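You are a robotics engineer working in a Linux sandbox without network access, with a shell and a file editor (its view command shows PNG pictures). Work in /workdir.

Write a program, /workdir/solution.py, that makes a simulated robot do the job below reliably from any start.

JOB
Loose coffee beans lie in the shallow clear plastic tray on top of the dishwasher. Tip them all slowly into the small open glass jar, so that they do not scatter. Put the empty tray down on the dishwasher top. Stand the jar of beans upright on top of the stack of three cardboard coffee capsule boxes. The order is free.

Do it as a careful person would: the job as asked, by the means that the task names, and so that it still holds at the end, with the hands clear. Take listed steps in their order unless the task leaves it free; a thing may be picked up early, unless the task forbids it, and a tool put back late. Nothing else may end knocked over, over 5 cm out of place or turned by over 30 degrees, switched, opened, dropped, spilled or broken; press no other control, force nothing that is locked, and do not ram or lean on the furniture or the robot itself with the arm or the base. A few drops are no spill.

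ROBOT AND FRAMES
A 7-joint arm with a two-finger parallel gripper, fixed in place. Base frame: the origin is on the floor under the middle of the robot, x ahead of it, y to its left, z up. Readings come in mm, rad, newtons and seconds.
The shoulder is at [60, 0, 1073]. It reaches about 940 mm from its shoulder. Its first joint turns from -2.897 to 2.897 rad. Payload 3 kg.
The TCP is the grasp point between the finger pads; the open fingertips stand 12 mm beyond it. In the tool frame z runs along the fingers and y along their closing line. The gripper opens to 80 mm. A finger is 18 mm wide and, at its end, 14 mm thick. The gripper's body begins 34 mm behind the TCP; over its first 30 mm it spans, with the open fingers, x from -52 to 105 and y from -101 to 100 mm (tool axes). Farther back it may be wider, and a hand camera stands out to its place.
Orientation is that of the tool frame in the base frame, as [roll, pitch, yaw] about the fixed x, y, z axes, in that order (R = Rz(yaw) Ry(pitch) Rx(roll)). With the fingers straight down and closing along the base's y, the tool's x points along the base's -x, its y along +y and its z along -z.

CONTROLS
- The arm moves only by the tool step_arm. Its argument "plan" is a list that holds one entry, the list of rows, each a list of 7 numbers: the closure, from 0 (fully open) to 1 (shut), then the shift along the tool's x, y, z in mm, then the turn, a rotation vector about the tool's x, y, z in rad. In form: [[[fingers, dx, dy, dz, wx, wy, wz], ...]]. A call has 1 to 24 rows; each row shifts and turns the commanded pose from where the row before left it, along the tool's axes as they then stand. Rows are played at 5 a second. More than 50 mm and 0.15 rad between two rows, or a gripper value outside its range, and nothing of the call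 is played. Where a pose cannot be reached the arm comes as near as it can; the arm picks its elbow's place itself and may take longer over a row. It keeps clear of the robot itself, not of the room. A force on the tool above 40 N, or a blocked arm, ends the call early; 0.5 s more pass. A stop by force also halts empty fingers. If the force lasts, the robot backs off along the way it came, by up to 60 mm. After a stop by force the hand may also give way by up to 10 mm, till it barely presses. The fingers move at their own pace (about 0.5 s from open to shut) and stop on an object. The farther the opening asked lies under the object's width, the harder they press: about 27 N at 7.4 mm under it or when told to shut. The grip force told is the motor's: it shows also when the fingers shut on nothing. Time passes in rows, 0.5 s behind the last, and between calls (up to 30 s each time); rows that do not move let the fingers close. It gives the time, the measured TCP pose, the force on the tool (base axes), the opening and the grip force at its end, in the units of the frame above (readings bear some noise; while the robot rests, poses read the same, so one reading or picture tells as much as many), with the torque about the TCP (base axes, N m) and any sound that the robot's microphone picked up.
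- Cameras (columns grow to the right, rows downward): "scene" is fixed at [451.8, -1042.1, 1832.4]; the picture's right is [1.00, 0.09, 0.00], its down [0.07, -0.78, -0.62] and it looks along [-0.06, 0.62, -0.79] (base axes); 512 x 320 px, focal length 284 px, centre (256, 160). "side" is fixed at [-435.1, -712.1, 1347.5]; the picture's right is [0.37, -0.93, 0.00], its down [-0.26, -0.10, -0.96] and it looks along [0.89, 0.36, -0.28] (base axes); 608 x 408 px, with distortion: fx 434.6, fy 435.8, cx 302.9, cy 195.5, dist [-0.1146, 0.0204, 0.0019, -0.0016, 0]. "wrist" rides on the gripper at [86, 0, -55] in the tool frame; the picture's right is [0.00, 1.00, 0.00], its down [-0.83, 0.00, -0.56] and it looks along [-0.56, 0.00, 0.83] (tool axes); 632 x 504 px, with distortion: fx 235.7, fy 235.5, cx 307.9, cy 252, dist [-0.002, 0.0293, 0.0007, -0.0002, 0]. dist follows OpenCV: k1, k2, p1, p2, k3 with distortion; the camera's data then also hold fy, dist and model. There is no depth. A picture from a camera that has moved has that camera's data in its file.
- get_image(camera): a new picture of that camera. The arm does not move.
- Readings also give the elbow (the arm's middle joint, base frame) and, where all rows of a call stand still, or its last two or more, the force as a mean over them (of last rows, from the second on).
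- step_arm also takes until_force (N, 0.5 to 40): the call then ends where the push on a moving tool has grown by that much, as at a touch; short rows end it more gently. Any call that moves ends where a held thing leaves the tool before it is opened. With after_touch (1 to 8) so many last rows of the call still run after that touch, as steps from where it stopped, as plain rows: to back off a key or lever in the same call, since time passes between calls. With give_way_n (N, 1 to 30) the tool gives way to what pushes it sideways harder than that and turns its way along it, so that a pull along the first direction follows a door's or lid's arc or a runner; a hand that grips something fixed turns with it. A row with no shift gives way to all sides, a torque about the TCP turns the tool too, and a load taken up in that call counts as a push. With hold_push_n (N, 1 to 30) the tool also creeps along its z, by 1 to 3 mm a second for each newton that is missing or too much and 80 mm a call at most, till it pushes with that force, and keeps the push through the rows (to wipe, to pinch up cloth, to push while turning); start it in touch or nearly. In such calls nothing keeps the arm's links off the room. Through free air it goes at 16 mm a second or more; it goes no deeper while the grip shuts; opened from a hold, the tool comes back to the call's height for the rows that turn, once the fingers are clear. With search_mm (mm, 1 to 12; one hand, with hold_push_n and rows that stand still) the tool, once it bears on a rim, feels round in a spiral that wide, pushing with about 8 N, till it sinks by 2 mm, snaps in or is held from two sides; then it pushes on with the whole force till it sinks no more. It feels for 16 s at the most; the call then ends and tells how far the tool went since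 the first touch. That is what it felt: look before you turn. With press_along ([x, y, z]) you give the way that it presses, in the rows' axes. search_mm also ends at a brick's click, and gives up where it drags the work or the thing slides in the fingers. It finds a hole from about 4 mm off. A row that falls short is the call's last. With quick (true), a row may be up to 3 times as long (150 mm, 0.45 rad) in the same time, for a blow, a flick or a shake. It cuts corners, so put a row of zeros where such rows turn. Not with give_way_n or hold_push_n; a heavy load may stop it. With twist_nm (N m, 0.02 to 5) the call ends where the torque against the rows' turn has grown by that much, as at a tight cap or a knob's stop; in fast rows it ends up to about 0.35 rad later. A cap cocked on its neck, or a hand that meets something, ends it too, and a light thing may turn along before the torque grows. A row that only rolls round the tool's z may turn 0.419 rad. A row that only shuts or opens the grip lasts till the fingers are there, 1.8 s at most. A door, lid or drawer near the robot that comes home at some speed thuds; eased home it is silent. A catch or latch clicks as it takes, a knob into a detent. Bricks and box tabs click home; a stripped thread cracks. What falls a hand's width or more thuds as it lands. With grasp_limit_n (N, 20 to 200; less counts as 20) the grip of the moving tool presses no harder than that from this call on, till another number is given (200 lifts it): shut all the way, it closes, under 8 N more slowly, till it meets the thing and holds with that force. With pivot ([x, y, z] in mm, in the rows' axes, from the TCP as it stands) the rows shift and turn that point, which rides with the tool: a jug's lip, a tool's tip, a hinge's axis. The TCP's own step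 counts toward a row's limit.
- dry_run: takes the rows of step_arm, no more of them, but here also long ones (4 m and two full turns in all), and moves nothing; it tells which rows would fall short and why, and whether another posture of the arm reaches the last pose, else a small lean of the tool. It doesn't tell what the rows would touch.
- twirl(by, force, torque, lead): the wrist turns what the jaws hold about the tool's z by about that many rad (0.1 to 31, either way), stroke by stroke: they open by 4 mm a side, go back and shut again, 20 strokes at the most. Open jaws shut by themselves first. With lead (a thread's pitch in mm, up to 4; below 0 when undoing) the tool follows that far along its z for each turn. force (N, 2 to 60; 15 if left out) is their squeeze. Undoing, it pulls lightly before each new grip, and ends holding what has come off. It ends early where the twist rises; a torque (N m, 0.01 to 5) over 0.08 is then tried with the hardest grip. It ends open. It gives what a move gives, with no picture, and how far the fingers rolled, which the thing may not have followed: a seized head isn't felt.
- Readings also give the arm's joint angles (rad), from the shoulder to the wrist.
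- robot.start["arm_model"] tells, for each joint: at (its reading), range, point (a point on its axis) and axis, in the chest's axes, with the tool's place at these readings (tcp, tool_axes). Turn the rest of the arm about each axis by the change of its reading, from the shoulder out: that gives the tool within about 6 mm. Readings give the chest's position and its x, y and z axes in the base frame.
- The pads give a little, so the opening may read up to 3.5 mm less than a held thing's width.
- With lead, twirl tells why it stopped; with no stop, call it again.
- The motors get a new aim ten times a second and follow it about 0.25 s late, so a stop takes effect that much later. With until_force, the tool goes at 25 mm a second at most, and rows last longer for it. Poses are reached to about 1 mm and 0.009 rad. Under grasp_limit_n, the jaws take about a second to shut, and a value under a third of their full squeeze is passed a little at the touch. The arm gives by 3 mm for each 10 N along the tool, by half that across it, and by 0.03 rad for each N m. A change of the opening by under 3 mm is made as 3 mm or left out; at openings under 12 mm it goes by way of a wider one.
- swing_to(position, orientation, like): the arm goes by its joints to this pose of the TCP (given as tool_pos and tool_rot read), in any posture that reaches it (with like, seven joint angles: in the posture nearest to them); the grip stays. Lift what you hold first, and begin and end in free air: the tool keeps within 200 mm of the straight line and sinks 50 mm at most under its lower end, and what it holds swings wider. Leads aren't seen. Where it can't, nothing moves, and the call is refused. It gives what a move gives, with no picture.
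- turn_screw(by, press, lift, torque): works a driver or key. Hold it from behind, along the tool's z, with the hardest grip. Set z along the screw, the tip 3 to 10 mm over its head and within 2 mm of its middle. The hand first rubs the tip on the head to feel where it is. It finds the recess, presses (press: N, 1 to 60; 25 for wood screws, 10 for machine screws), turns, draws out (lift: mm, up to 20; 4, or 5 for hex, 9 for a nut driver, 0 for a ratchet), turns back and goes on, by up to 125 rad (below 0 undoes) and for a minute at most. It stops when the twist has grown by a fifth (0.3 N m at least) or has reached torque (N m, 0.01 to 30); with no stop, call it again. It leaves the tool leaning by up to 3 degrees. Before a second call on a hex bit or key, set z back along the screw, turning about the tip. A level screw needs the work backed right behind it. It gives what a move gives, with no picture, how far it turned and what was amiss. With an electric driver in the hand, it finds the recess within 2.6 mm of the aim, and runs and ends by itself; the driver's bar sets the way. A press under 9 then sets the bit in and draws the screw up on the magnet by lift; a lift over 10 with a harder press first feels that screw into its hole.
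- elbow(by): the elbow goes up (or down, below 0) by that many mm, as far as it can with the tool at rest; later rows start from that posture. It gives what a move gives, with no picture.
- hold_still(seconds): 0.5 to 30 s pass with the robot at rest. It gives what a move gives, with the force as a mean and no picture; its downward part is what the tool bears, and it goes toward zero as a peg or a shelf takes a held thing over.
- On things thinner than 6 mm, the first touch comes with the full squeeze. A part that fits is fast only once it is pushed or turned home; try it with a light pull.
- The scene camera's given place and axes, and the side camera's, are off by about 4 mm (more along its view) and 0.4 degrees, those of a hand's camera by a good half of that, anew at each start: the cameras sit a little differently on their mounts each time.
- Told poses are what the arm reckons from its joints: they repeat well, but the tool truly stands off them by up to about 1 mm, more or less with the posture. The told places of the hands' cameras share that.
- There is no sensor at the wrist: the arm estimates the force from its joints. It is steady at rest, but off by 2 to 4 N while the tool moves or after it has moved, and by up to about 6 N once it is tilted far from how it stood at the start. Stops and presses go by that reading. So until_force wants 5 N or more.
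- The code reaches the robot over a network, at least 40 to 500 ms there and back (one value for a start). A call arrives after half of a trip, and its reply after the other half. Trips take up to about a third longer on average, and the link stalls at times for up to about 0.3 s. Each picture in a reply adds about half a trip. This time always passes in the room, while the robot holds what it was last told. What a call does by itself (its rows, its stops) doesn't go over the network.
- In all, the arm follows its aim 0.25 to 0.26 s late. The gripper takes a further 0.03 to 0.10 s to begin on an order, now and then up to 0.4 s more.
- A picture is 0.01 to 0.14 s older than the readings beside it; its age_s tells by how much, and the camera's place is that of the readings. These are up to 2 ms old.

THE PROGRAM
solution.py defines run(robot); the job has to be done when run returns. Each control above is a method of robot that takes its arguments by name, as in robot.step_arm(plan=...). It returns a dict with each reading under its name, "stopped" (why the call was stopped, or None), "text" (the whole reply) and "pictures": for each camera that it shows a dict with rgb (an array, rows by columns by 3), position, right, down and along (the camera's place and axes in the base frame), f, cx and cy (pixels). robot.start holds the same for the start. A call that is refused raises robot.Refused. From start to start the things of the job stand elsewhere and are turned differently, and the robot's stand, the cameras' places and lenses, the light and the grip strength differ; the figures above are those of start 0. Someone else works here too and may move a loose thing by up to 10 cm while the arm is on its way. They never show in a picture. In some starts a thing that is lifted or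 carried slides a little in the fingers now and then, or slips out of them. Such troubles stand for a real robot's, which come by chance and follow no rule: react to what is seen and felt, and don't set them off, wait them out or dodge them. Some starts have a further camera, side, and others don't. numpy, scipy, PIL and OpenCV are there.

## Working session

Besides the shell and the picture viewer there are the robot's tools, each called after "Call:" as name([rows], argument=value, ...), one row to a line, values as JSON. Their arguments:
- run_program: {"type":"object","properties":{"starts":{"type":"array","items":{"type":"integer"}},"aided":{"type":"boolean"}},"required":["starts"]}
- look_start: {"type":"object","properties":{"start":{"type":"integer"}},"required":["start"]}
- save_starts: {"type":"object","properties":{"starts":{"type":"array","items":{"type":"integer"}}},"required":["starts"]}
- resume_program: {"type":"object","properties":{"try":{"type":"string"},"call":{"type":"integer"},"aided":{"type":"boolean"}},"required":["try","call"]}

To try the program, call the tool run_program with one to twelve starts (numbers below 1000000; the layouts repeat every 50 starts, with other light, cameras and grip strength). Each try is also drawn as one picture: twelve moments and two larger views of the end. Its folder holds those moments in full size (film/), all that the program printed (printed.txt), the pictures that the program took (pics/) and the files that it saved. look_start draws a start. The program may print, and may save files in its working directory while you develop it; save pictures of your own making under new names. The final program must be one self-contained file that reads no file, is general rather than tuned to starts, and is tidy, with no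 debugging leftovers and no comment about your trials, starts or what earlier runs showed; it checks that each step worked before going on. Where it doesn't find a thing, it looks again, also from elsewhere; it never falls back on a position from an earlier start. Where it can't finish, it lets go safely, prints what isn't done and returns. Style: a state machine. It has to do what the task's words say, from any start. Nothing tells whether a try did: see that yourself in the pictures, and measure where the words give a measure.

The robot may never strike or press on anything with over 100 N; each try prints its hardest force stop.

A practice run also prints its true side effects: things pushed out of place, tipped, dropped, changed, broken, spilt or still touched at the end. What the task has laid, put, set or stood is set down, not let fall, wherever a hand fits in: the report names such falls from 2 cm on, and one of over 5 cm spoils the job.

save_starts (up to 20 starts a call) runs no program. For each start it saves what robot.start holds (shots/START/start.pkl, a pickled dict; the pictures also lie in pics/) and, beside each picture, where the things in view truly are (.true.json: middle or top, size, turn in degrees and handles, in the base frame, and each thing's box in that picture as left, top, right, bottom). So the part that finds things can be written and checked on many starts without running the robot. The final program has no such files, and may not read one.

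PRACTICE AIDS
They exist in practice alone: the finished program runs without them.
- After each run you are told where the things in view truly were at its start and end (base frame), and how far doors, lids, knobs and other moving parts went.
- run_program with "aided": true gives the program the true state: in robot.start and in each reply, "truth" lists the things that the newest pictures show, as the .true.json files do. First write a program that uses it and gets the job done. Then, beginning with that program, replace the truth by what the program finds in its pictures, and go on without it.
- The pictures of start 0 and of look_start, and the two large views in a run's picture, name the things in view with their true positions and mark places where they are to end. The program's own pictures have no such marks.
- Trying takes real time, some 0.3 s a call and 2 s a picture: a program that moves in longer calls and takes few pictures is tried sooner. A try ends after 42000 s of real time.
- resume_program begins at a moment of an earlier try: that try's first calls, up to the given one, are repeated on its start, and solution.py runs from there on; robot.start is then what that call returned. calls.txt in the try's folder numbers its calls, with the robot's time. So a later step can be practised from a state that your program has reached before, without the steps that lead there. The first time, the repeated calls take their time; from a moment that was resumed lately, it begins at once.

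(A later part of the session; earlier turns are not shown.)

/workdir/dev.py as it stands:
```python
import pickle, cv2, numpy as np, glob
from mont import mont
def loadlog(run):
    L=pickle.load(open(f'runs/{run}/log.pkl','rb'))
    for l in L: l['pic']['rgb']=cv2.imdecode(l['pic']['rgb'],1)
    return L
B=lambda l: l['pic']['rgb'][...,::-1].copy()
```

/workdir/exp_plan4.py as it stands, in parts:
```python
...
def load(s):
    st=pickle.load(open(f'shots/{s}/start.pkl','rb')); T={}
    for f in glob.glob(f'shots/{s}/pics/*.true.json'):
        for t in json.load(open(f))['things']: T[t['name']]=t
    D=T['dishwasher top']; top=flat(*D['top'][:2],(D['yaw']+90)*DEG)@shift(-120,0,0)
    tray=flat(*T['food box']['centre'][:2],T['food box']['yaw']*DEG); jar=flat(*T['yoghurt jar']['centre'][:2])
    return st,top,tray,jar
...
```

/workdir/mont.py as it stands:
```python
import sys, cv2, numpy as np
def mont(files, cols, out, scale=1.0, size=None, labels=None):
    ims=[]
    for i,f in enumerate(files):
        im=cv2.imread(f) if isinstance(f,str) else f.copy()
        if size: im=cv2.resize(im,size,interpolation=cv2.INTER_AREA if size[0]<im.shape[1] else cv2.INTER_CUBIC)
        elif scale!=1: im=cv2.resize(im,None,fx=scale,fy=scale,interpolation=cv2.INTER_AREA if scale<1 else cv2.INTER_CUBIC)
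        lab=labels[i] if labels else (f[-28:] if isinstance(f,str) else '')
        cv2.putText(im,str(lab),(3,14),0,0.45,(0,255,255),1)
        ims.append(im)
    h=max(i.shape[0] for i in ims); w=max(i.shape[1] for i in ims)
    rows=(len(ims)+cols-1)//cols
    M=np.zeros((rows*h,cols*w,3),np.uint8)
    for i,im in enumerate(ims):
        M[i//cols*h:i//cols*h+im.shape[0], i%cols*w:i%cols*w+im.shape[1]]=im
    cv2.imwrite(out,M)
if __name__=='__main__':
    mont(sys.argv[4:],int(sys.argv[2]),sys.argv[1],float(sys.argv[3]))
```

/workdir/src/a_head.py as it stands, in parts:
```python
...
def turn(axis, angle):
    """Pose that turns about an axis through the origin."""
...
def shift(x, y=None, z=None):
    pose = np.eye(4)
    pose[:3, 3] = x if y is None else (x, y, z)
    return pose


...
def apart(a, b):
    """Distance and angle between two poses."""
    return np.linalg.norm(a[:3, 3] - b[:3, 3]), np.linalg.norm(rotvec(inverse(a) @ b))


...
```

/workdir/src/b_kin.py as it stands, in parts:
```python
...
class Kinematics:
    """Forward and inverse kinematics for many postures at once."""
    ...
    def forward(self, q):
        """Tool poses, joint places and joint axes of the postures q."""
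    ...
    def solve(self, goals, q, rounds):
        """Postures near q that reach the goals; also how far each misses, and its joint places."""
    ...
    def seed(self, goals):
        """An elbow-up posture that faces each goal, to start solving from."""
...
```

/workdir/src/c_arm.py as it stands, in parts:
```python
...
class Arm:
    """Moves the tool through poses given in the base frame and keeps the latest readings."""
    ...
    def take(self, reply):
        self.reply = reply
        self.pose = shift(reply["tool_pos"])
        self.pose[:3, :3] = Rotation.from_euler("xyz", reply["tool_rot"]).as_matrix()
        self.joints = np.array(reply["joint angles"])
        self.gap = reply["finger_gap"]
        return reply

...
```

```bash
cd /workdir && cat src/e_see.py
```

```text
# ---------------------------------------------------------------- pictures

def sample(image, pixels):
    return cv2.remap(image, pixels.astype(np.float32), None, cv2.INTER_LINEAR, borderValue=(np.nan,) * 4)


class Picture:
    """A camera's picture that can be read at points of the room. Hidden points read as NaN."""

    def __init__(self, data, offset=(0, 0, 0)):
        self.pose = shift(np.add(data["position"], offset))
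        self.pose[:3, :3] = np.array([data["right"], data["down"], data["along"]]).T
        self.focus = np.array([data["f"], data.get("fy", data["f"])])
        self.centre = np.array([data["cx"], data["cy"]]) - 0.5
        self.distortion = data.get("dist", np.zeros(5))
        self.colour = np.log(cv2.GaussianBlur(data["rgb"].astype(np.float32), (0, 0), 0.7) + 8)
        self.light = self.colour.mean(axis=2)
        self.warmth = self.colour[..., 0] - self.colour[..., 2]
        down, right = np.gradient(self.light - cv2.GaussianBlur(self.light, (0, 0), 3.0))
        tensor = np.dstack([down * down - right * right, -2 * right * down, right * right + down * down])
        tensor = cv2.GaussianBlur(tensor, (0, 0), 0.6)
        level = tensor[..., 2] + cv2.GaussianBlur(tensor[..., 2], (0, 0), 3.0) + 0.0025 ** 2
        self.grain = 2 * tensor[..., :2] / level[..., None]     # edges as cosine and sine of twice their slope

    def project(self, points):
        local = apply(inverse(self.pose), points)
        depth = np.maximum(local[..., 2], 1e-3)
        x, y = np.clip(local[..., 0] / depth, -3, 3), np.clip(local[..., 1] / depth, -3, 3)
        k1, k2, p1, p2, k3 = self.distortion
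        r2 = x * x + y * y
        near = np.minimum(r2, 2.5)
        gain = 1 + near * (k1 + near * (k2 + near * k3))
        pixels = np.stack([x * gain + 2 * p1 * x * y + p2 * (r2 + 2 * x * x),
                           y * gain + p1 * (r2 + 2 * y * y) + 2 * p2 * x * y], axis=-1)
        return np.where(local[..., 2:] > 1, pixels * self.focus + self.centre, -1e3)

    def read(self, points, image="light"):
        """An image of this picture, or one of its own by name, at an array (n, m, 3) of points."""
        image = getattr(self, image) if isinstance(image, str) else image
        return sample(image, self.project(points))

    def hide(self, pose, low, high):
        """Blank out what a box, given by two corners in the frame pose, covers."""
        steps = [np.linspace(a, b, 5) for a, b in zip(low, high)]
        points = apply(pose, np.stack(np.meshgrid(*steps), axis=-1).reshape(-1, 3))
        pixels = self.project(points[apply(inverse(self.pose), points)[:, 2] > 5])
        if len(pixels):
            mask = np.zeros(self.light.shape, np.uint8)
            cv2.fillConvexPoly(mask, cv2.convexHull(np.round(pixels).astype(np.int32)), 1)
            for image in (self.light, self.warmth, self.colour, self.grain):
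                image[mask > 0] = np.nan

    def hide_hand(self, tool, gap):
        self.hide(tool, (-30, -100, -60), (21, 100, -34))
        for side in (1, -1):
            for z, deep, inner, outer in ((-7, 13, -1, 15.5), (-18, -7, 8, 22), (-29, -18, 11, 27), (-36, -27, 5, 28)):
                self.hide(tool, (-11, side * (gap / 2 + inner), z), (11, side * (gap / 2 + outer), deep))


class Contour:
    """A curve on a thing, and how it shows.

    rate takes the brightness on the curve, inside and outside of it, and before and behind along it.
    With facing 1 or -1 it shows only on the side toward the camera, or only on the far side.
    """

    def __init__(self, curve, width, rate, weight=1.0, facing=0, image="light"):
        self.points, self.normals = curve
        self.width, self.rate, self.weight, self.facing, self.image = width, rate, weight, facing, image
        self.share = weight / 2 if facing else weight

    def stencil(self, normals):
        across, along = self.width * normals, self.width * np.cross(UP, normals)
        return 0 * across, -across, across, -along, along

    def shows(self, picture, points, normals):
        return self.facing * ((picture.pose[:3, 3] - points) * normals).sum(axis=-1) >= 0

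    def ratings(self, picture, poses):
        """How well each point shows (up to 1), with the thing at each of the poses."""
        turns = poses[:, :3, :3].transpose(0, 2, 1)
        points = self.points @ turns + poses[:, None, :3, 3]
        rating = self.rate(*(picture.read(points + step @ turns, self.image) for step in self.stencil(self.normals)))
        return rating * self.shows(picture, points, self.normals @ turns)


class Edge:
    """A level curve on a thing that shows from close by as a sharp edge or line, bright or dark."""

    def __init__(self, curve, weight, facing=0):
        self.points, self.normals = curve
        self.weight, self.facing = weight, facing

    def course(self, eyes):
        """For each place of the camera in the thing's frame: the points, the way the edge runs, and what shows."""
        shows = self.facing * ((eyes[:, None] - self.points) * self.normals).sum(axis=-1) >= 0
        return self.points, np.cross(UP, self.normals), shows

    def ratings(self, picture, poses):
        """How well the picture's grain follows the edge at each point, with the thing at each of the poses."""
        turns, places = poses[:, :3, :3].transpose(0, 2, 1), poses[:, None, :3, 3]
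        points, ways, shows = self.course(((picture.pose[:3, 3] - places) @ poses[:, :3, :3])[:, 0])
        points = points @ turns + places
        pixels = picture.project(points)
        x, y = np.moveaxis(picture.project(points + ways @ turns) - pixels, -1, 0)
        grain = sample(picture.grain, pixels)
        rating = (grain[..., 0] * (x * x - y * y) + grain[..., 1] * 2 * x * y) / (x * x + y * y + 1e-9)
        return np.where(shows, rating, np.nan)


class Flanks(Edge):
    """The two sides of an upright cylinder, wherever the camera stands."""

    def __init__(self, radius, heights, weight):
        self.radius, self.heights, self.weight = radius, np.asarray(heights, float), weight

    def course(self, eyes):
        distance = np.hypot(eyes[:, :1], eyes[:, 1:2])
        angles = (np.arctan2(eyes[:, 1:2], eyes[:, :1])
                  + np.arccos(np.minimum(self.radius / distance, 1)) * np.repeat([1, -1], len(self.heights)))
        points = np.stack([self.radius * np.cos(angles), self.radius * np.sin(angles),
                           0 * angles + np.tile(self.heights, 2)], axis=-1)
        return points, UP[None], distance > self.radius


def segment(a, b, normal, spacing):
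    n = max(2, int(np.linalg.norm(np.subtract(b, a)) / spacing))
    return np.linspace(a, b, n), np.tile(normal, (n, 1)).astype(float)


def joined(*curves):
    return tuple(np.concatenate(parts) for parts in zip(*curves))


def thinned(curve):
    """An outline with few points left on its long sides, since these say nothing of where its ends are."""
    points, normals = curve
    keep = (np.abs(normals[:, 0]) > 0.01) | (np.arange(len(points)) % 4 == 0)
    return points[keep], normals[keep]


def brighter_inside(middle, inner, outer, before, behind):
    return np.tanh((inner - outer) / 0.6)


def bright_line(middle, inner, outer, before, behind):
    return np.tanh((before + middle + behind - 1.5 * (inner + outer)) / 3 / 0.025)


def dark_line(middle, inner, outer, before, behind):
    return np.tanh((1.5 * (inner + outer) - before - middle - behind) / 3 / 0.03)


def any_edge(middle, inner, outer, before, behind):
    return np.tanh((np.abs(inner - outer) - np.abs(before - behind)) / 0.1)


def darker_inside(middle, inner, outer, before, behind):
    return np.tanh((outer - inner) / 0.08)


def match(pictures, contours, poses):
    """The mean rating of the contours for each of the poses; what is hidden counts as nothing."""
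    total = sum(c.weight * np.nan_to_num(c.ratings(p, poses)).mean(axis=1) for c in contours for p in pictures)
    return total / len(pictures) / sum(c.share for c in contours)


def agreement(picture, edges, poses, least=0.3):
    """The mean rating of those parts of the edges that show, for each of the poses."""
    ratings = [(edge.weight, edge.ratings(picture, poses)) for edge in edges]
    total = sum(weight * np.nan_to_num(rating).mean(axis=1) for weight, rating in ratings)
    shown = sum(weight * np.isfinite(rating).mean(axis=1) for weight, rating in ratings)
    return total / np.maximum(shown, least * sum(edge.weight for edge in edges))


def nudged(pose, steps):
    """The pose moved along and turned about its own axes by each row (x, y, z, wx, wy, wz) of steps."""
    moves = np.tile(np.eye(4), (len(steps), 1, 1))
    moves[:, :3, 3], moves[:, :3, :3] = steps[:, :3], Rotation.from_rotvec(steps[:, 3:]).as_matrix()
    return pose @ moves


def climb(score, pose, reach, first=9, rounds=5):
    """The best-scoring pose within reach (x, y, z, wx, wy, wz) of pose, and its score."""
    reach, count = np.array(reach, float), first
    for _ in range(rounds):
        axes = [np.linspace(-r, r, count) if r else [0.0] for r in reach]
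        poses = nudged(pose, np.stack(np.meshgrid(*axes), axis=-1).reshape(-1, 6))
        scores = np.concatenate([score(part) for part in np.array_split(poses, 1 + len(poses) // 2000)])
        pose, reach, count = poses[np.argmax(scores)], reach * 2 / (count - 1), 5
    return pose, scores.max()


class Chart:
    """A level grid of points over a patch (depth from, to, left from, to) of the frame."""

    def __init__(self, frame, patch, cell):
        self.frame, self.cell = frame, cell
        u, v = np.meshgrid(np.arange(*patch[:2], cell), np.arange(*patch[2:], cell), indexing="ij")
        self.local = np.stack([u, v, 0 * u], axis=-1)

    def points(self, z):
        return apply(self.frame, self.local + [0, 0, z])

    def gather(self, layers, offsets):
        """For each cell, the sum over the layers of the value that lies at the layer's offset from it."""
        cells = np.round(offsets[:, :2] / self.cell).astype(int)
        rows, columns = self.local.shape[:2]
        total = np.zeros((rows, columns), np.float32)
        for layer, (i, j) in zip(layers, cells):
            total[max(0, -i):rows - max(0, i), max(0, -j):columns - max(0, j)] += (
                layer[max(0, i):rows + min(0, i), max(0, j):columns + min(0, j)])
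        return total

    def scores(self, pictures, contours, yaws):
        """How well level contours show with their thing at each cell, for each of the yaws."""
        normals = np.array([turn("z", k * 15 * DEG)[:3, 0] for k in range(24)])
        scores = np.zeros((len(yaws), *self.local.shape[:2]), np.float32)
        for contour in contours:
            points = self.points(contour.points[0, 2])
            layers = np.zeros((24, *points.shape[:2]), np.float32)
            for picture in pictures:
                plane = picture.read(points, contour.image)
                for layer, normal in zip(layers, normals):
                    rating = contour.rate(*(self.moved(plane, step) for step in contour.stencil(normal)))
                    layer += np.nan_to_num(rating) * contour.shows(picture, points, self.frame[:3, :3] @ normal)
            for score, yaw in zip(scores, yaws):
                ways = (np.arctan2(contour.normals[:, 1], contour.normals[:, 0]) + yaw) / (15 * DEG)
                facing = [layers[k] for k in np.round(ways).astype(int) % 24]
                score += self.gather(facing, apply(turn("z", yaw), contour.points)) * contour.weight / len(facing)
        return scores / len(pictures) / sum(c.share for c in contours)

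    def moved(self, plane, step):
        move = np.float32([[1, 0, -step[1] / self.cell], [0, 1, -step[0] / self.cell]])
        return cv2.warpAffine(plane, move, plane.shape[::-1], borderValue=np.nan)

    def peaks(self, scores, yaws, count, apart_by):
        """Poses at the highest scores (yaws, rows, columns) that lie apart from each other."""
        best, which = scores.max(axis=0), scores.argmax(axis=0)
        poses = []
        for _ in range(count):
            cell = np.unravel_index(np.argmax(best), best.shape)
            poses.append(self.frame @ shift(self.local[cell]) @ turn("z", yaws[which[cell]]))
            best[np.linalg.norm(self.local - self.local[cell], axis=-1) < apart_by] = -np.inf
        return poses


# ---------------------------------------------------------------- finding things

# Where the dark pads meet the white fingers of the open hand, in the tool frame.
PAD_EDGES = [Contour(joined(segment((8.7, side * 50.0, 11), (8.7, side * 50.0, -5), (0, -side, 0), 1.2),
                            segment((7.5, side * 48.8, -6.2), (-7.5, side * 48.8, -6.2), (0, -side, 0), 1.2)),
                     0.7, brighter_inside) for side in (1, -1)]
TOP_EDGES = [Contour(joined(segment((-3, -295, 0), (-3, 295, 0), (-1, 0, 0), 10),
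                            segment((5, 300, 0), (400, 300, 0), (0, 1, 0), 10),
                            segment((5, -300, 0), (260, -300, 0), (0, -1, 0), 10)), width, brighter_inside)
             for width in (9.0, 3.0)]


def camera_offset(data, tool):
    """How far the hand camera truly sits from its told place (tool axes), judged by the open fingers."""
    picture = Picture(data)
    seen, score = climb(lambda poses: match([picture], PAD_EDGES, poses), tool, (8, 8, 8, 0, 0, 0), first=21)
    return apply(inverse(seen), tool[:3, 3]) if score > 0.5 else np.zeros(3)


def tints(picture):
    """Images of how green, how like cardboard, how white and how black each pixel is."""
    red, green, blue = picture.colour.transpose(2, 0, 1)
    light = picture.light - np.nanmedian(picture.light)
    warm = red - blue - np.nanmedian((red - blue)[light > 0.3])
    return dict(green=np.clip(np.minimum(green - red - 0.12, 2 * (green - blue)) / 0.15, 0, 1),
                card=np.clip((warm - 0.25) / 0.2, 0, 1),
                white=np.clip(light / 0.4, 0, 1) * np.clip((0.25 - warm) / 0.1, 0, 1),
                black=np.clip((-0.4 - light) / 0.4, 0, 1))


# Spots that show a tint from most sides: (tint, weight, height, depths, lefts) in the frame of the dishwasher top.
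LANDMARKS = [
    ("green", 3.0, 60, (390, 430, 470), (0,)),
    ("green", 3.0, 160, (390, 430, 470), (0,)),
    ("green", 2.0, 20, (260, 300, 340), (-30, 30)),
    ("card", 1.0, 90, (490, 550), (200, 245)),
    ("card", 1.0, 220, (490, 550), (200, 245)),
    ("black", 0.7, 230, (345, 385), (-215, -175)),
    ("white", 3.0, 0, (40, 120, 200), (-260, -130, 0, 130, 260)),
    ("white", -1.5, 0, (40, 120, 200), (-360, 360)),
]


def find_top(pictures):
    """The frame of the dishwasher top, from the tints of what stands on it, then from its edges."""
    chart = Chart(shift(0, 0, TOP_Z), (-1400, 1400, -1400, 1400), 20.0)
    images = [tints(picture) for picture in pictures]
    layers, offsets = [], []
    for tint, weight, z, depths, lefts in LANDMARKS:
        layer = sum(np.nan_to_num(p.read(chart.points(z), i[tint])) for p, i in zip(pictures, images))
        spots = [(u, v, 0) for u in depths for v in lefts]
        layers += [layer * weight / len(spots) / len(pictures)] * len(spots)
        offsets += spots
    yaws = np.arange(0, 360, 4) * DEG
    scores = np.array([chart.gather(layers, apply(turn("z", yaw), offsets)) for yaw in yaws])
    return chart.peaks(scores, yaws, 1, 0)[0], scores.max()


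def fit_top(pictures, top):
    top, _ = climb(lambda poses: match(pictures, TOP_EDGES[:1], poses), top, (70, 70, 0, 0, 0, 12 * DEG), 17, 2)
    return climb(lambda poses: match(pictures, TOP_EDGES[1:], poses), top, (10, 10, 0, 0, 0, 1.5 * DEG), 9, 3)


TRAY_LINES = [Contour(outline((77.5, 42.0, 21.5), TRAY_H - 0.5), 4.5, bright_line, 1.0),
              Contour(outline(TRAY_FLOOR, 2.0), 4.0, bright_line, 0.6)]
JAR_LINES = [Contour(circle(27.0, JAR_H), 2.6, dark_line, 1.0, facing=-1),
             Contour(circle(23.7, JAR_H), 2.6, bright_line, 0.4, facing=-1),
             Contour(circle(29.0, JAR_H), 2.5, darker_inside, 0.4, facing=-1),
             Contour(circle(25.5, 0.0), 3.5, darker_inside, 0.4, facing=-1),
             Contour(circle(28.0, 61.5), 3.5, dark_line, 1.0, facing=1),
             Contour(circle(30.0, 57.0), 3.0, darker_inside, 0.8, facing=1),
             Contour(circle(29.3, 0.0), 2.6, dark_line, 0.4, facing=1)]
TRAY_EDGES = [Edge(thinned(outline(shape, z, 3.0)), weight)
              for shape, z, weight in (((80.7, 45.2, 24.7), 60.3, 1.0), ((76.2, 40.7, 20.2), 55.5, 1.0),
                                       ((76.3, 40.8, 20.3), 60.5, 0.4), ((68.0, 32.5, 18.0), 1.5, 0.7))]
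JAR_EDGES = [Edge(circle(26.0, 70.6), 1.0), Edge(circle(30.0, 60.0), 0.8, facing=1),
             Edge(circle(27.0, 61.3), 0.4, facing=-1), Edge(circle(29.4, 2.0), 0.8, facing=1),
             Flanks(JAR_R, np.arange(6, 58, 3), 0.6)]
BOX_TOP = outline((BOX_DEPTH / 2, BOX_WIDTH / 2, 1.0), 0.0)
BOX_LINES = [Contour(BOX_TOP, 4.0, brighter_inside, 2.0, image="warmth"), Contour(BOX_TOP, 2.0, any_edge)]


def locate(pictures, contours, chart, yaws, count=3):
    """The best places for an upright thing on the chart: [(score, pose)], best first."""
    found = []
    for pose in chart.peaks(chart.scores(pictures, contours, yaws), yaws, count, 25):
        reach = (4, 4, 0, 0, 0, 4 * DEG if len(yaws) > 1 else 0)
        pose, score = climb(lambda poses: match(pictures, contours, poses), pose, reach, 5, 4)
        found.append((score, pose))
    return sorted(found, key=lambda pair: -pair[0])


def refit(picture, edges, pose, reach, spin=0.0, least=0.3):
    """An upright thing's pose within reach (mm) and spin (rad) of where it was taken to be, and its score."""
    return climb(lambda poses: agreement(picture, edges, poses, least), pose, (reach, reach, 0, 0, 0, spin),
                 first=int(reach) + 3 if spin else 2 * int(reach) + 1, rounds=4)


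def fit_held(picture, kind, tool, grip):
    """The pose of a thing in the fingers, and its score. It may have crept, sagged, or slid down and swung."""
    pivot = tool @ turn("y", np.arctan2(-grip[0, 2], grip[0, 0]))
    thing = inverse(pivot) @ tool @ inverse(grip)

    def score(pivots):
        return agreement(picture, kind.edges, pivots @ thing)

    def settle(pose):
        pose, _ = climb(score, pose, (1, 1, 0, kind.sag, 0, 0), 9 if kind.sag else 3, 2)
        pose, _ = climb(score, pose, (3, 1, 2, 0, 0, 0), 5, 2)
        return climb(score, pose, (0.5, 0.5, 0.5, kind.sag / 6, 0, 0), 3, 1)

    down = -pivot[2, :3] * [1, 0, 1]
    down /= max(np.linalg.norm(down), 0.3)
    slides = nudged(pivot, np.array([[*(drop * down + aside * np.cross(down, (0, 1, 0))), 0, swing, 0]
                                     for drop in np.arange(0, 42, 1.2) for aside in np.arange(-4.5, 5, 1.5)
                                     for swing in kind.swings if drop > 8 or abs(swing) > 5 * DEG]))
    kept, slid = settle(pivot), settle(slides[np.argmax(score(slides))])
    DBG[:] = [kept[1], slid[1], apart(kept[0], slid[0])[0]]
    pose, rating = slid if slid[1] > kept[1] + 0.1 else kept
    return pose @ thing, rating
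DBG = []


def beans_on(picture, pose, half_length, half_width):
    """Places (n, 3) of beans, or of heaps of them, on a level patch about the pose."""
    chart = Chart(pose, (-half_length - 12, half_length + 12, -half_width - 12, half_width + 12), 0.8)
    points = chart.points(3.0)
    plane = picture.read(points)
    seen = ndimage.binary_erosion(np.isfinite(plane), iterations=5, border_value=1)
    ground = cv2.medianBlur((np.nan_to_num(plane, nan=np.nanmedian(plane)) * 40).astype(np.uint8), 35) / 40
    dark = ndimage.binary_opening((ground - plane > 0.36) & seen, np.ones((4, 4)))
    dark &= (np.abs(chart.local[..., :2]) < (half_length, half_width)).all(axis=-1)
    labels, count = ndimage.label(dark)
    return np.array([points[labels == k + 1].mean(axis=0) for k in range(count)]).reshape(-1, 3)
```

```bash
cd /workdir && cat calls.py lib.py dev_hook.py joints.py; ls runs | tail -20
```

```text
import pickle,sys,numpy as np
np.set_printoptions(suppress=True,precision=2,linewidth=200)
N=pickle.load(open(f'runs/{sys.argv[1]}/notes.pkl','rb'))
a,b=(int(sys.argv[2]),int(sys.argv[3])) if len(sys.argv)>2 else (0,1e9)
for n,k,tag,r in N:
    if k=='get_image': continue
    extra={x:y for x,y in r.items() if x not in('time_s','tool_pos','tool_rot','contact_force','torque','finger_gap','grip_force','joint angles','elbow','chest position','chest axes','stopped','mean force','steady force') and not x.startswith(('joints allow','stopped in'))}
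    if a<=n<=b and (len(sys.argv)>2 or extra or (r['stopped'] and 'set_down' not in tag)): print(n,tag,'%.0f'%r['time_s'],np.round(r['tool_pos']),np.array(r['joint angles']),'F',np.round(r['contact_force']),'g',r['finger_gap'],(r['stopped'] or '')[:40],str(extra)[:200] if extra else '')
import pickle,glob,json,time
for f in ('a_head','b_kin','e_see','c_arm','d_plan','f_job'):
    exec(compile(open(f'/workdir/src/{f}.py').read(),f,'exec'))
from dev import loadlog,B
from mont import mont
def toolpose(r):
    p=shift(r['tool_pos']); p[:3,:3]=Rotation.from_euler('xyz',r['tool_rot']).as_matrix(); return p
def shot(s):
    st=pickle.load(open(f'shots/{s}/start.pkl','rb')); T={}
    for f in glob.glob(f'shots/{s}/pics/*.true.json'):
        j=json.load(open(f)); 
        for t in (j if isinstance(j,list) else j['things']):
            if 'size' in t: T[t['name']]=t
    return st,T
def truetop(T):
    D=T['dishwasher top']; return flat(*D['top'][:2],(D['yaw']+90)*DEG)@shift(-120,0,0)
SHOTS=sorted(int(d.split('/')[1]) for d in glob.glob('shots/*/start.pkl'))
def draw(im,pic,P,col=(0,0,255),k=1):
    for u,v in pic.project(P).reshape(-1,2):
        if abs(u)<2000 and abs(v)<2000: cv2.circle(im,(int(round((u+.5)*k-.5)),int(round((v+.5)*k-.5))),1,col,-1)
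def logs(pattern):
    for d in sorted(glob.glob(f'runs/{pattern}')):
        try: L=loadlog(d[5:])
        except FileNotFoundError: continue
        w=[l for l in L if l['cam']=='wrist'][0]; off=camera_offset(w['pic'],toolpose(w['reply']))
        for l in L:
            l['run']=d[5:]; l['off']=off; l['tool']=toolpose(l['reply'])
        yield d[5:],L
def picof(l,hide=True):
    if l['cam']!='wrist': return Picture(l['pic'])
    p=Picture(l['pic'],l['tool'][:3,:3]@l['off'])
    if hide: p.hide_hand(l['tool'],l['reply']['finger_gap'])
    return p
def truejar(T): c=T['yoghurt jar']['centre']; return flat(c[0],c[1],0,c[2]-35)
def truetray(T): c=T['food box']['centre']; return flat(c[0],c[1],T['food box']['yaw']*DEG,c[2]-30)
def plot(curves,xs,lo,hi,w=600,h=400,title=''):
    im=np.full((h,w,3),30,np.uint8); X=lambda x:int((x-xs[0])/(xs[-1]-xs[0])*(w-1)); Y=lambda y:int((hi-y)/(hi-lo)*(h-1))
    for x in np.arange(np.ceil(xs[0]),xs[-1]+.1,2): cv2.line(im,(X(x),0),(X(x),h),(60,60,60)); cv2.putText(im,'%g'%x,(X(x),h-4),0,.35,(200,200,200))
    cv2.line(im,(0,Y(0)),(w,Y(0)),(120,120,120)); rng=np.random.default_rng(1)
    for c in curves: cv2.polylines(im,[np.array([(X(x),Y(y)) for x,y in zip(xs,np.nan_to_num(c))],np.int32)],False,tuple(int(v) for v in rng.integers(90,255,3)),1,cv2.LINE_AA)
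    cv2.putText(im,title+' range %g..%g'%(lo,hi),(5,30),0,.5,(255,255,255)); return im
np.set_printoptions(suppress=True,precision=2,linewidth=160)

# ======== development only
import pickle, sys, traceback
class Spy:
    def __init__(s,robot):
        s.r=robot; s.start=robot.start; s.Refused=robot.Refused; s.T={}; s.log=[]; s.n=0; s.job=None; s.reply=robot.start; s.note(robot.start); s.notes=[]
        for c,p in robot.start['pictures'].items(): s.keep(c,p,'start')
    def tag(s):
        f=sys._getframe(); names=[]
        while f:
            if isinstance(f.f_locals.get('self'),Job) and f.f_code.co_name not in('run','__init__'): names.append(f.f_code.co_name+(str(f.f_locals.get('tilt','')) if f.f_code.co_name=='pour' else ''))
            f=f.f_back
        return '/'.join(names[::-1])
    def keep(s,c,p,tag):
        q=dict(p); q['rgb']=cv2.imencode('.png',p['rgb'])[1]; j=s.job
        s.log.append(dict(name=tag,cam=c,pic=q,truth=dict(s.T),reply={k:s.reply.get(k) for k in ('tool_pos','tool_rot','finger_gap','joint angles','time_s','grip_force','contact_force')},call=s.n,
            load=j and j.load and j.load.name,grip=j and j.grip,plangrip=j and j.plan and j.plan['grip'],places=j and {k.name:v for k,v in j.places.items()},top=j and j.room and j.room.top))
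    def note(s,r):
        for t in r.get('truth') or []:
            if 'size' in t: s.T[t['name']]=t
    def __getattr__(s,k):
        def f(**kw):
            r=getattr(s.r,k)(**kw); s.n+=1; s.note(r); tag=s.tag()
            if 'tool_pos' in r: s.reply=r
            s.notes.append((s.n,k,tag,{a:b for a,b in r.items() if a not in('pictures','text','truth')}))
            if r.get('stopped') and 'as was asked' not in r['stopped']: print(' stop',s.n,tag,r['stopped'][:60])
            for c,p in r.get('pictures',{}).items(): s.keep(c,p,tag)
            return r
        return f
def true_pose(kind):
    t=SPY.T['food box' if kind in(TRAY,TRAY_EDGES) else 'yoghurt jar']; h=t['size'][2]/2
    return t,h
def run(robot):
    global SPY,fit_held,refit
    SPY=spy=Spy(robot)
    if spy.T:
        real_held,real=fit_held,refit
        def fit_held(picture,kind,tool,grip):
            P,sc=real_held(picture,kind,tool,grip); t,h=true_pose(kind); d=np.linalg.norm(np.array(t['centre'])-apply(P,[0,0,h]))
            if d>5 or sc<0.27: print(' ?held',spy.n,spy.tag(),'%.2f %.1f'%(sc,d),np.round(DBG,2))
            return P,sc
        def refit(picture,lines,pose,reach,spin=0.0,least=0.3):
            seen,score=real(picture,lines,pose,reach,spin,least); t,h=true_pose(lines)
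            P=flat(*t['centre'][:2],heading(pose),t['centre'][2]-h)
            there=apart(P,pose)[0]<reach*1.3 and t['tilt']<5
            if there and (score<(0.45 if 'pour8' in spy.tag() else 0.6) or apart(P,seen)[0]>4) or not there and score>0.45: print(' ?',spy.n,spy.tag(),there,'%.2f %.1f'%(score,apart(P,seen)[0]))
            return seen,score
    try:
        spy.job=Job(spy); spy.job.run()
    except Exception: print(traceback.format_exc()[-600:])
    finally:
        pickle.dump(spy.log,open('log.pkl','wb')); pickle.dump(spy.notes,open('notes.pkl','wb'))
import pickle,sys,glob,numpy as np
np.set_printoptions(suppress=True,precision=2,linewidth=200)
lo=np.array([-2.86,-1.73,-2.86,0.1,-2.86,-0.576,-3.65]); hi=np.array([2.86,1.73,2.86,3.04,2.86,3.12,2.08])
for d in sorted(glob.glob(f'runs/{sys.argv[1]}')):
    N=pickle.load(open(d+'/notes.pkl','rb')); G={}
    for n,k,tag,r in N:
        if 'joint angles' in r: G.setdefault(tag.split('/')[0].rstrip('0123456789')[:6],[]).append(r['joint angles'])
    print(d[5:],' '.join('%s q6 %.2f sl %.2f|'%(k,np.min(np.array(q)[:,5]),np.minimum(q-lo,hi-q).min()) for k,q in G.items() if k[:4] in('move','fetc','pour','put_','stac')))
012_start0
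012_start13
012_start2
012_start56
012_start57
012_start58
012_start59
012_start60
013_start61
013_start62
013_start63
013_start64
014_start62
014_start65
014_start66
014_start67
014_start68
014_start69
014_start70
014_start71
```

```bash
cd /workdir && sed -i "s/if k=='get_image': continue/if k in('get_image','dry_run'): continue/" calls.py && cat runs/014_start67/printed.txt | head -30; python3 - <<'E'
import pickle,numpy as np
np.set_printoptions(suppress=True,precision=2,linewidth=200)
N=pickle.load(open('runs/014_start67/notes.pkl','rb'))
c=0
for n,k,tag,r in N:
    if k=='get_image' or 'stack_jar' not in tag and 'let_go' not in tag: continue
    if k=='dry_run': print(n,tag,'DRY',str(r)[:200]); continue
    print(n,tag[-28:],np.round(r['tool_pos']),np.array(r['joint angles']),'F',np.round(r['contact_force']),(r['stopped'] or '')[:40])
    c+=1
    if c>42: break
E
```

```text
move_jar: the jar is no longer where it was
stack_jar: the jar slid in the fingers
stack_jar: the arm was stopped while carrying the jar
stack_jar: the arm was stopped while carrying the jar
stack_jar: the arm was stopped while carrying the jar
stack_jar: the arm cannot carry the jar that way
stack_jar: the arm was stopped while carrying the jar
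stack_jar: the arm was stopped while carrying the jar
not done: the jar is not on the stack
104 stack_jar/pick_up/travel [ 390. -408. 1161.] [-1.52 -0.2   0.6   2.04  0.05  1.19 -1.16] F [-0.  0. -1.] 
105 stack_jar/pick_up/travel [ 291. -434.  952.] [-1.63  0.01  0.55  2.4  -0.01  0.74 -0.55] F [-1. -1.  0.] 
107 stack_jar/pick_up [ 290. -435.  953.] [-1.63  0.01  0.54  2.4  -0.01  0.74 -0.55] F [-1. -0. -0.] 
109 stack_jar/pick_up DRY {'stopped': None, 'every row is in reach': ''}
110 stack_jar/pick_up [ 290. -435.  888.] [-1.67  0.17  0.57  2.42 -0.17  0.58 -0.43] F [-0.  0. -0.] 
112 stack_jar/pick_up [ 290. -435.  888.] [-1.67  0.17  0.57  2.42 -0.17  0.58 -0.44] F [-0.  0. -1.] 
113 stack_jar/pick_up/advance [ 291. -434.  910.] [-1.68  0.12  0.59  2.42 -0.11  0.63 -0.48] F [-1.  1. -3.] 
115 stack_jar/carry/advance [ 414. -334.  910.] [-1.45  0.11  0.68  2.44 -0.12  0.63 -0.15] F [-0. -1.  2.] 
117 let_go/set_down [ 415. -335.  910.] [-1.45  0.11  0.68  2.44 -0.11  0.62 -0.16] F [ 1. -1. -0.] stopped in row 4: the force on the tool 
119 let_go/set_down/release [ 414. -335.  910.] [-1.45  0.11  0.68  2.44 -0.11  0.62 -0.16] F [ 1. -1. -1.] 
120 let_go/set_down/release [ 414. -335.  975.] [-1.44 -0.06  0.68  2.4   0.06  0.79 -0.28] F [-2. -0. -2.] 
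127 stack_jar/pick_up/travel [ 414. -314.  970.] [-1.93 -0.28  1.23  2.48  0.32  0.73 -0.92] F [-0.  0. -1.] 
128 stack_jar/pick_up/travel [ 409. -330.  953.] [-2.22 -0.2   1.47  2.42  0.29  0.76 -0.44] F [ 0.  1. -0.] 
130 stack_jar/pick_up [ 410. -329.  953.] [-2.21 -0.2   1.46  2.43  0.29  0.76 -0.45] F [ 0.  1. -1.] 
132 stack_jar/pick_up DRY {'stopped': None, 'every row is in reach': ''}
133 stack_jar/pick_up [ 410. -329.  888.] [-2.69 -0.32  1.98  2.44  0.52  0.62 -0.6 ] F [-1.  0. -1.] 
135 stack_jar/pick_up [ 410. -329.  888.] [-2.69 -0.32  1.98  2.44  0.52  0.62 -0.59] F [-1.  0. -1.] 
136 stack_jar/pick_up/advance [ 409. -329.  909.] [-2.54 -0.32  1.81  2.44  0.5   0.69 -0.59] F [-1.  0. -2.] 
138 stack_jar/carry/advance [ 446. -310.  980.] [-2.16 -0.3   1.46  2.35  0.4   0.87 -0.44] F [-0.  1. -3.] 
140 stack_jar/carry/advance [ 446. -310. 1158.] [-1.88 -0.46  1.02  2.06  0.4   1.35 -0.58] F [ 0.  0. -3.] 
142 stack_jar/carry/advance [ 571. -293. 1193.] [-2.47 -0.3   1.78  1.64  0.29  1.45 -0.4 ] F [-1. -0. -3.] 
144 stack_jar/carry/advance [ 697. -274. 1194.] [-2.86 -0.94  1.64  1.01  1.    1.84 -0.53] F [-0.  1. -2.] 
146 let_go [ 446. -311. 1032.] [-2.29 -1.04  1.33  2.22  1.    1.42 -0.9 ] F [-0. -1. -1.] 
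147 let_go [ 447. -311.  978.] [-2.31 -1.06  1.44  2.27  1.1   1.34 -0.9 ] F [-1.  1. -1.] 
148 let_go/set_down [ 448. -310.  888.] [-2.39 -1.09  1.66  2.31  1.26  1.19 -0.95] F [-0. -0. -0.] stopped in row 23: the force on the tool
150 let_go/set_down/release [ 448. -310.  888.] [-2.39 -1.09  1.66  2.31  1.26  1.19 -0.95] F [-0. -0. -1.] 
151 let_go/set_down/release [ 447. -310.  952.] [-2.33 -1.06  1.51  2.29  1.13  1.29 -0.9 ] F [-0.  1. -2.] 
159 stack_jar/pick_up/travel [ 447. -311.  953.] [-2.32 -0.94  1.53  2.29  1.05  1.2  -1.13] F [-0.  1. -0.] 
161 stack_jar/pick_up [ 448. -310.  953.] [-2.32 -0.94  1.53  2.3   1.05  1.2  -1.12] F [-1.  0. -0.] 
163 stack_jar/pick_up DRY {'stopped': None, 'every row is in reach': ''}
164 stack_jar/pick_up [ 448. -309.  888.] [-2.4  -0.96  1.7   2.32  1.17  1.09 -1.17] F [-1.  1. -0.] 
166 stack_jar/pick_up [ 448. -309.  888.] [-2.4  -0.96  1.7   2.32  1.17  1.09 -1.17] F [-1.  1. -1.] 
167 stack_jar/pick_up/advance [ 448. -310.  910.] [-2.37 -0.95  1.64  2.31  1.12  1.12 -1.15] F [-0.  1. -3.] 
169 stack_jar/carry/advance [ 445. -309.  980.] [-2.29 -0.93  1.46  2.29  1.    1.24 -1.11] F [-2.  0. -2.] 
171 stack_jar/carry/advance [ 447. -310. 1158.] [-2.23 -0.86  1.15  2.02  0.76  1.57 -1.01] F [ 0.  0. -3.] 
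173 stack_jar/carry/advance [ 571. -292. 1193.] [-2.47 -0.82  1.4   1.59  0.81  1.69 -0.77] F [-1. -1. -2.] 
175 stack_jar/carry/advance [ 697. -273. 1195.] [-2.86 -0.98  1.58  1.    1.05  1.87 -0.53] F [-1.  0. -3.] 
177 let_go [ 446. -311. 1032.] [-2.3  -1.06  1.33  2.21  1.02  1.44 -1.15] F [-1.  1. -1.] 
178 let_go [ 446. -311.  979.] [-2.32 -1.08  1.44  2.27  1.11  1.36 -1.16] F [-1. -0. -1.] 
179 let_go/set_down [ 447. -311.  888.] [-2.39 -1.12  1.65  2.3   1.27  1.22 -1.22] F [ 0.  0. -0.] stopped in row 24: the force on the tool
181 let_go/set_down/release [ 447. -311.  888.] [-2.39 -1.12  1.65  2.3   1.27  1.22 -1.22] F [ 0.  0. -0.] 
182 let_go/set_down/release [ 446. -311.  954.] [-2.33 -1.09  1.5   2.29  1.15  1.31 -1.18] F [-1. -0. -1.] 
190 stack_jar/pick_up/travel [ 447. -313.  953.] [-2.32 -0.84  1.55  2.3   0.97  1.12 -1.61] F [-1.  0. -1.] 
192 stack_jar/pick_up [ 447. -310.  953.] [-2.31 -0.84  1.55  2.31  0.97  1.12 -1.61] F [-1. -0. -1.] 
194 stack_jar/pick_up DRY {'stopped': None, 'every row is in reach': ''}
195 stack_jar/pick_up [ 448. -310.  888.] [-2.42 -0.86  1.74  2.32  1.09  1.   -1.66] F [-0.  1.  0.] 
197 stack_jar/pick_up [ 448. -310.  888.] [-2.42 -0.86  1.74  2.32  1.09  1.   -1.66] F [-0.  1.  0.] 
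```

```bash
cd /workdir && python3 - <<'E'
import pickle,numpy as np,glob
np.set_printoptions(suppress=True,precision=2,linewidth=200)
for d in sorted(glob.glob('runs/01[234]*')):
    N=pickle.load(open(d+'/notes.pkl','rb')); out=[]; last=None
    for n,k,tag,r in N:
        if 'joint angles' not in r or k=='get_image': continue
        t=tag.split('/')[0].rstrip('0123456789')
        if t!=last: out.append(t[:4]+':%.1f'%r['joint angles'][2]); last=t
    q=np.array([r['joint angles'] for n,k,t,r in N if 'joint angles' in r])
    print(d[9:],'max|q3| %.2f'%np.abs(q[:,2]).max(),' '.join(out[:14]))
N=pickle.load(open('runs/014_start67/notes.pkl','rb'))
for n,k,tag,r in N:
    if 'joint angles' in r and k!='get_image' and n<128 and n%2: 
        e=np.array(r['elbow'])-[60,0,1073]; t=np.array(r['tool_pos'])-[60,0,1073]; h=np.arctan2(t[1],t[0])
        print(n,tag[:14],np.array(r['joint angles'])[:3],'elb rad/side',np.round([e[0]*np.cos(h)+e[1]*np.sin(h),-e[0]*np.sin(h)+e[1]*np.cos(h)]))
E
```

```text
start0 max|q3| 0.90 find:0.2 find:0.6 surv:0.3 fetc:0.2 pour:0.3 put_:0.6 surv:0.4 stac:0.6
start13 max|q3| 2.14 find:0.0 find:0.3 surv:0.1 fetc:-1.1 pour:-0.7 put_:-0.5 surv:-0.5 stac:-0.6
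start2 max|q3| 0.56 find:-0.6 find:-0.2 surv:-0.5 move:0.0 let_:0.0 surv:-0.2 fetc:-0.3 pour:-0.2 put_:-0.2 surv:-0.1 stac:-0.1
start56 max|q3| 0.84 find:-0.3 find:-0.0 surv:-0.3 move:-0.8 surv:-0.7 move:-0.7 fetc:-0.8 pour:-0.4 put_:-0.3 surv:-0.3 stac:-0.3
start57 max|q3| 1.80 find:-0.5 find:-0.2 surv:-0.4 move:-0.4 surv:-0.5 fetc:-0.5 pour:-0.1 put_:0.3 surv:-0.3 stac:0.1
start58 max|q3| 1.14 find:-1.0 find:-0.8 surv:-1.1 move:-0.6 let_:-0.6 surv:-0.6 move:-0.6 fetc:-0.7 pour:-0.8 put_:-0.7 surv:-0.6 stac:-0.4
start59 max|q3| 1.63 find:-0.6 find:-0.3 surv:-0.6 fetc:-0.6 pour:-0.8 put_:-0.6 surv:-0.7 stac:-0.7 let_:-0.7 surv:-0.6 stac:-0.2 let_:-0.0 surv:0.0 stac:0.2
start60 max|q3| 0.89 find:-0.3 find:-0.1 surv:-0.3 move:-0.7 surv:-0.7 move:-0.8 fetc:-0.8 pour:-0.5 put_:-0.4 surv:-0.4 stac:-0.3
start61 max|q3| 0.89 find:0.2 surv:0.2 fetc:0.1 pour:0.1 put_:0.4 surv:0.2 find:0.4 stac:0.2 insp:0.8
start62 max|q3| 2.88 find:-0.5 surv:-0.4 move:-0.5 surv:-0.8 move:-0.4 fetc:-0.7 pour:-0.6 put_:-0.6 surv:-0.6 find:-0.3 stac:-1.1 let_:-2.8 surv:-2.9 let_:-2.9
start63 max|q3| 2.48 find:0.1 surv:0.2 fetc:-1.0 pour:-2.1 put_:-1.6 surv:-2.5 find:-1.3 stac:-2.2 surv:-2.2 stac:-0.7 insp:-0.5
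start64 max|q3| 0.79 find:0.1 surv:0.1 fetc:0.0 pour:-0.1 put_:0.4 surv:0.2 find:0.5 stac:0.4 insp:0.7
start62 max|q3| 0.84 find:-0.5 surv:-0.4 move:-0.5 fetc:-0.5 let_:-0.6 surv:-0.8 let_:-0.7 surv:-0.8 let_:-0.6 surv:-0.8 let_:-0.5 surv:-0.7 let_:-0.5 surv:-0.7
start65 max|q3| 0.70 find:0.2 surv:0.3 fetc:0.2 pour:0.3 put_:0.3 surv:0.5 find:0.7 stac:0.4 insp:0.3
start66 max|q3| 0.74 find:-0.4 surv:-0.4 fetc:-0.5 pour:-0.3 put_:-0.2 surv:-0.7 find:-0.1 stac:-0.4 insp:-0.1
start67 max|q3| 1.98 find:-0.4 surv:-0.3 move:-0.0 surv:-0.0 move:0.4 fetc:0.2 pour:0.3 put_:0.4 surv:0.5 find:0.8 stac:0.6 let_:0.7 surv:0.3 stac:1.2
start68 max|q3| 1.14 find:0.0 surv:0.0 move:-0.2 let_:-0.2 surv:-0.5 fetc:-0.5 surv:1.0 fetc:0.3 pour:0.5 put_:0.8 surv:0.4 find:0.7 stac:0.7 insp:0.8
start69 max|q3| 0.68 find:-0.4 surv:-0.3 move:-0.4 let_:-0.4 surv:-0.7 move:-0.3 fetc:-0.5 pour:-0.7 put_:-0.6 surv:-0.6 find:-0.4 stac:-0.5 let_:-0.4 surv:-0.5
start70 max|q3| 0.31 find:0.1 surv:0.1 move:0.1 surv:-0.2 move:-0.0 fetc:-0.2 pour:-0.3 put_:-0.3 surv:-0.3 find:-0.1 stac:-0.2 insp:0.1
start71 max|q3| 0.39 find:-0.1 surv:-0.1 fetc:0.2 pour:0.0 put_:0.1 surv:-0.0 find:0.2 stac:0.2 insp:0.3
15 move_jar/pick_ [-0.91  0.12 -0.07] elb rad/side [120.   2.]
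17 survey/confirm [-1.16  0.22 -0.02] elb rad/side [148.   2.]
29 move_jar/pick_ [-1.27  0.06  0.46] elb rad/side [100.  -9.]
31 move_jar/pick_ [-1.27  0.06  0.46] elb rad/side [99. -8.]
37 move_jar/pick_ [-1.31  0.16  0.49] elb rad/side [126. -24.]
39 move_jar/carry [-1.37  0.12  0.43] elb rad/side [117. -17.]
41 move_jar/carry [-1.45  0.1   0.36] elb rad/side [112. -12.]
43 move_jar/set_d [-1.43  0.15  0.34] elb rad/side [128. -17.]
45 move_jar/set_d [-1.43  0.15  0.34] elb rad/side [128. -17.]
53 fetch_tray/pic [-1.36  0.53  0.08] elb rad/side [229. -24.]
55 fetch_tray/pic [-1.36  0.53  0.08] elb rad/side [229. -24.]
87 put_tray_down/ [-1.11 -0.15  0.31] elb rad/side [34. 20.]
89 put_tray_down/ [-1.24  0.07  0.12] elb rad/side [104.   6.]
91 put_tray_down/ [-1.33  0.32  0.17] elb rad/side [177.  -8.]
93 put_tray_down/ [-1.26  0.47  0.04] elb rad/side [215.  -9.]
95 put_tray_down/ [-1.26  0.47  0.04] elb rad/side [216.  -9.]
105 stack_jar/pick [-1.63  0.01  0.55] elb rad/side [84. -1.]
107 stack_jar/pick [-1.63  0.01  0.54] elb rad/side [84. -2.]
113 stack_jar/pick [-1.68  0.12  0.59] elb rad/side [113. -21.]
115 stack_jar/carr [-1.45  0.11  0.68] elb rad/side [108. -22.]
117 let_go/set_dow [-1.45  0.11  0.68] elb rad/side [109. -22.]
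119 let_go/set_dow [-1.45  0.11  0.68] elb rad/side [108. -22.]
123 survey/confirm [-1.54  0.25  0.33] elb rad/side [154. -24.]
125 survey/confirm [-1.41 -0.47  0.86] elb rad/side [-27. 112.]
127 stack_jar/pick [-1.93 -0.28  1.23] elb rad/side [51. 84.]
```

```bash
cd /workdir && cat src/a_head.py src/b_kin.py src/e_see.py src/c_arm.py > solution.py && cat >> solution.py <<'E'

def run(robot):
    np.set_printoptions(suppress=True,precision=2,linewidth=200)
    arm=Arm.__new__(Arm); arm.robot=robot; arm.closure=0.0; arm.take(robot.start); kin=Kinematics(robot.start)
    def show(tag,r): print(tag,'t %.1f'%r['time_s'],np.round(r['tool_pos'],1),np.array(r['joint angles']),np.round(r['elbow']),r['stopped'])
    show('start',robot.start)
    def swing(goal):
        q,miss,_=kin.solve(goal[None],kin.seed(goal[None]),25); print('like',q[0],miss)
        P=kin.forward(np.linspace(arm.joints,q[0],7))[0]; print('linear',np.round(P[:,:3,3]).tolist())
        r=robot.swing_to(position=goal[:3,3].tolist(),orientation=Rotation.from_matrix(goal[:3,:3]).as_euler('xyz').tolist(),like=q[0].tolist()); arm.take(r); show('swing',r); print(r['text'][:300]); print(apart(arm.pose,goal))
    swing(shift(0,0,250)@turn('z',-1.6)@arm.pose)
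E
python3 -c "import solution"
```

```text
(no output)
```

Call:
run_program(starts=[0], aided=true)

```text
start 0: the program crashed; ended at 0 s after 1 calls; force stops 0; side effects: none; picture: runs/015_start0/film.png
truly, at the start (base frame, mm): food box middle [335.0, -673.0, 880.0], turned 91.0 degrees; yoghurt jar middle [266.0, -340.0, 885.0], turned -112.0 degrees; dishwasher top top [335.0, -540.0, 850.0], turned -90.0 degrees; sealed box of medium roast capsules middle [738.0, -317.0, 1072.0], turned -90.0 degrees
truly, at the end (base frame, mm): food box middle [335.0, -673.0, 880.0], turned 91.0 degrees; yoghurt jar middle [266.0, -340.0, 885.0], turned -112.0 degrees; dishwasher top top [335.0, -540.0, 850.0], turned -90.0 degrees; sealed box of medium roast capsules middle [738.0, -317.0, 1072.0], turned -90.0 degrees
start t 0.0 [  24.7 -375.5 1353.7] [-1.51 -0.46 -0.1   1.8  -0.05  1.8  -1.61] [  47.   67. 1392.] None
like [ 0.23 -1.54 -0.11  0.33 -2.38  2.01 -0.07] [759.72]
linear [[25.0, -375.0, 1354.0], [15.0, -301.0, 1527.0], [-75.0, -179.0, 1661.0], [-263.0, -77.0, 1690.0], [-490.0, -73.0, 1580.0], [-642.0, -180.0, 1346.0], [-637.0, -321.0, 1052.0]]
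Traceback (most recent call last):
  File "solution.py", line 748, in run
    swing(shift(0,0,250)@turn('z',-1.6)@arm.pose)
    ~~~~~^^^^^^^^^^^^^^^^^^^^^^^^^^^^^^^^^^^^^^^^
  File "solution.py", line 747, in swing
    r=robot.swing_to(position=goal[:3,3].tolist(),orientation=Rotation.from_matrix(goal[:3,:3]).as_euler('xyz').tolist(),like=q[0].tolist()); arm.take(r); show('swing',r); print(r['text'][:300]); print(apart(arm.pose,goal))
Refused: it found no way there; nothing moved
```

```bash
cd /workdir && sed -i "s/    swing(shift(0,0,250)@turn('z',-1.6)@arm.pose)/    swing(shift(550,100,1250)@hand(1.2,0.3))/" solution.py && ls runs/014_start67/film | head; ls runs/014_start67
```

```text
00_0s.png
01_25s.png
02_60s.png
03_92s.png
04_117s.png
05_148s.png
06_191s.png
07_245s.png
08_309s.png
09_391s.png
calls.txt
film
film.png
log.pkl
notes.pkl
pics
printed.txt
solution.py
```

Call:
run_program(starts=[0], aided=true)

```text
start 0: the program ran to its end; ended at 6 s after 1 calls; force stops 0; side effects: none; picture: runs/016_start0/film.png
truly, at the start (base frame, mm): food box middle [335.0, -673.0, 880.0], turned 91.0 degrees; yoghurt jar middle [266.0, -340.0, 885.0], turned -112.0 degrees; dishwasher top top [335.0, -540.0, 850.0], turned -90.0 degrees; sealed box of medium roast capsules middle [738.0, -317.0, 1072.0], turned -90.0 degrees
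truly, at the end (base frame, mm): food box middle [335.0, -673.0, 880.0], turned 91.0 degrees; yoghurt jar middle [266.0, -340.0, 885.0], turned -112.0 degrees; dishwasher top top [335.0, -540.0, 850.0], turned -90.0 degrees; sealed box of medium roast capsules middle [738.0, -317.0, 1072.0], turned -90.0 degrees; tap spout middle [702.0, 225.0, 1122.0], turned to 0.0 degrees (shut 0.0, open 60.0); tap lever middle [780.0, 165.0, 922.0], turned to 0.0 degrees (shut 0.0, open 40.0)
truly, parts that move: tap spout turns from 0 (shut) to 60 (open) degrees: 0 at the start, 0 to 0 on the way, 0 at the end; tap lever turns from 0 (shut) to 40 (open) degrees: 0 at the start, 0 to 0 on the way, 0 at the end
start t 0.0 [  24.7 -375.5 1353.7] [-1.51 -0.46 -0.1   1.8  -0.05  1.8  -1.61] [  47.   67. 1392.] None
like [-0.39 -0.31  0.41  1.96  0.41  1.37  1.89] [0.]
linear [[25.0, -375.0, 1354.0], [155.0, -384.0, 1340.0], [285.0, -351.0, 1325.0], [399.0, -278.0, 1307.0], [486.0, -172.0, 1289.0], [539.0, -42.0, 1270.0], [550.0, 100.0, 1250.0]]
swing t 5.6 [ 550.1  100.3 1249.7] [-0.41 -0.31  0.43  1.96  0.41  1.37  1.89] [  51.   42. 1397.] None
time_s: 5.6
tool_pos: [550.1, 100.3, 1249.7]
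tool_rot: [-3.14, -0.3, 1.204]
contact_force: [1.4, -1.2, 0.8]
torque: [0.14, 0.24, -0.14]
finger_gap: 80.2
grip_force: 0.0
joint angles: [-0.41, -0.311, 0.431, 1.955, 0.415, 1.374, 1.885]
elbow: [50.8, 42.1, 1397.0]
chest position: [-0.0, 0.1, 1073.2]
ch
(np.float64(0.4358898943540393), np.float64(0.0047224816478569805))
```

```bash
cd /workdir && ls runs/016_start0/film runs/016_start0/pics; cat runs/016_start0/calls.txt
```

```text
runs/016_start0/film:
00_0s.png
01_0s.png
02_0s.png
03_6s.png
04_6s.png
05_6s.png
06_6s.png
07_6s.png
08_6s.png
09_6s.png
10_6s.png
11_6s.png

runs/016_start0/pics:
000_scene.json
000_scene.png
000_side.json
000_side.png
000_wrist.json
000_wrist.png
1 5.6 s swing_to
```

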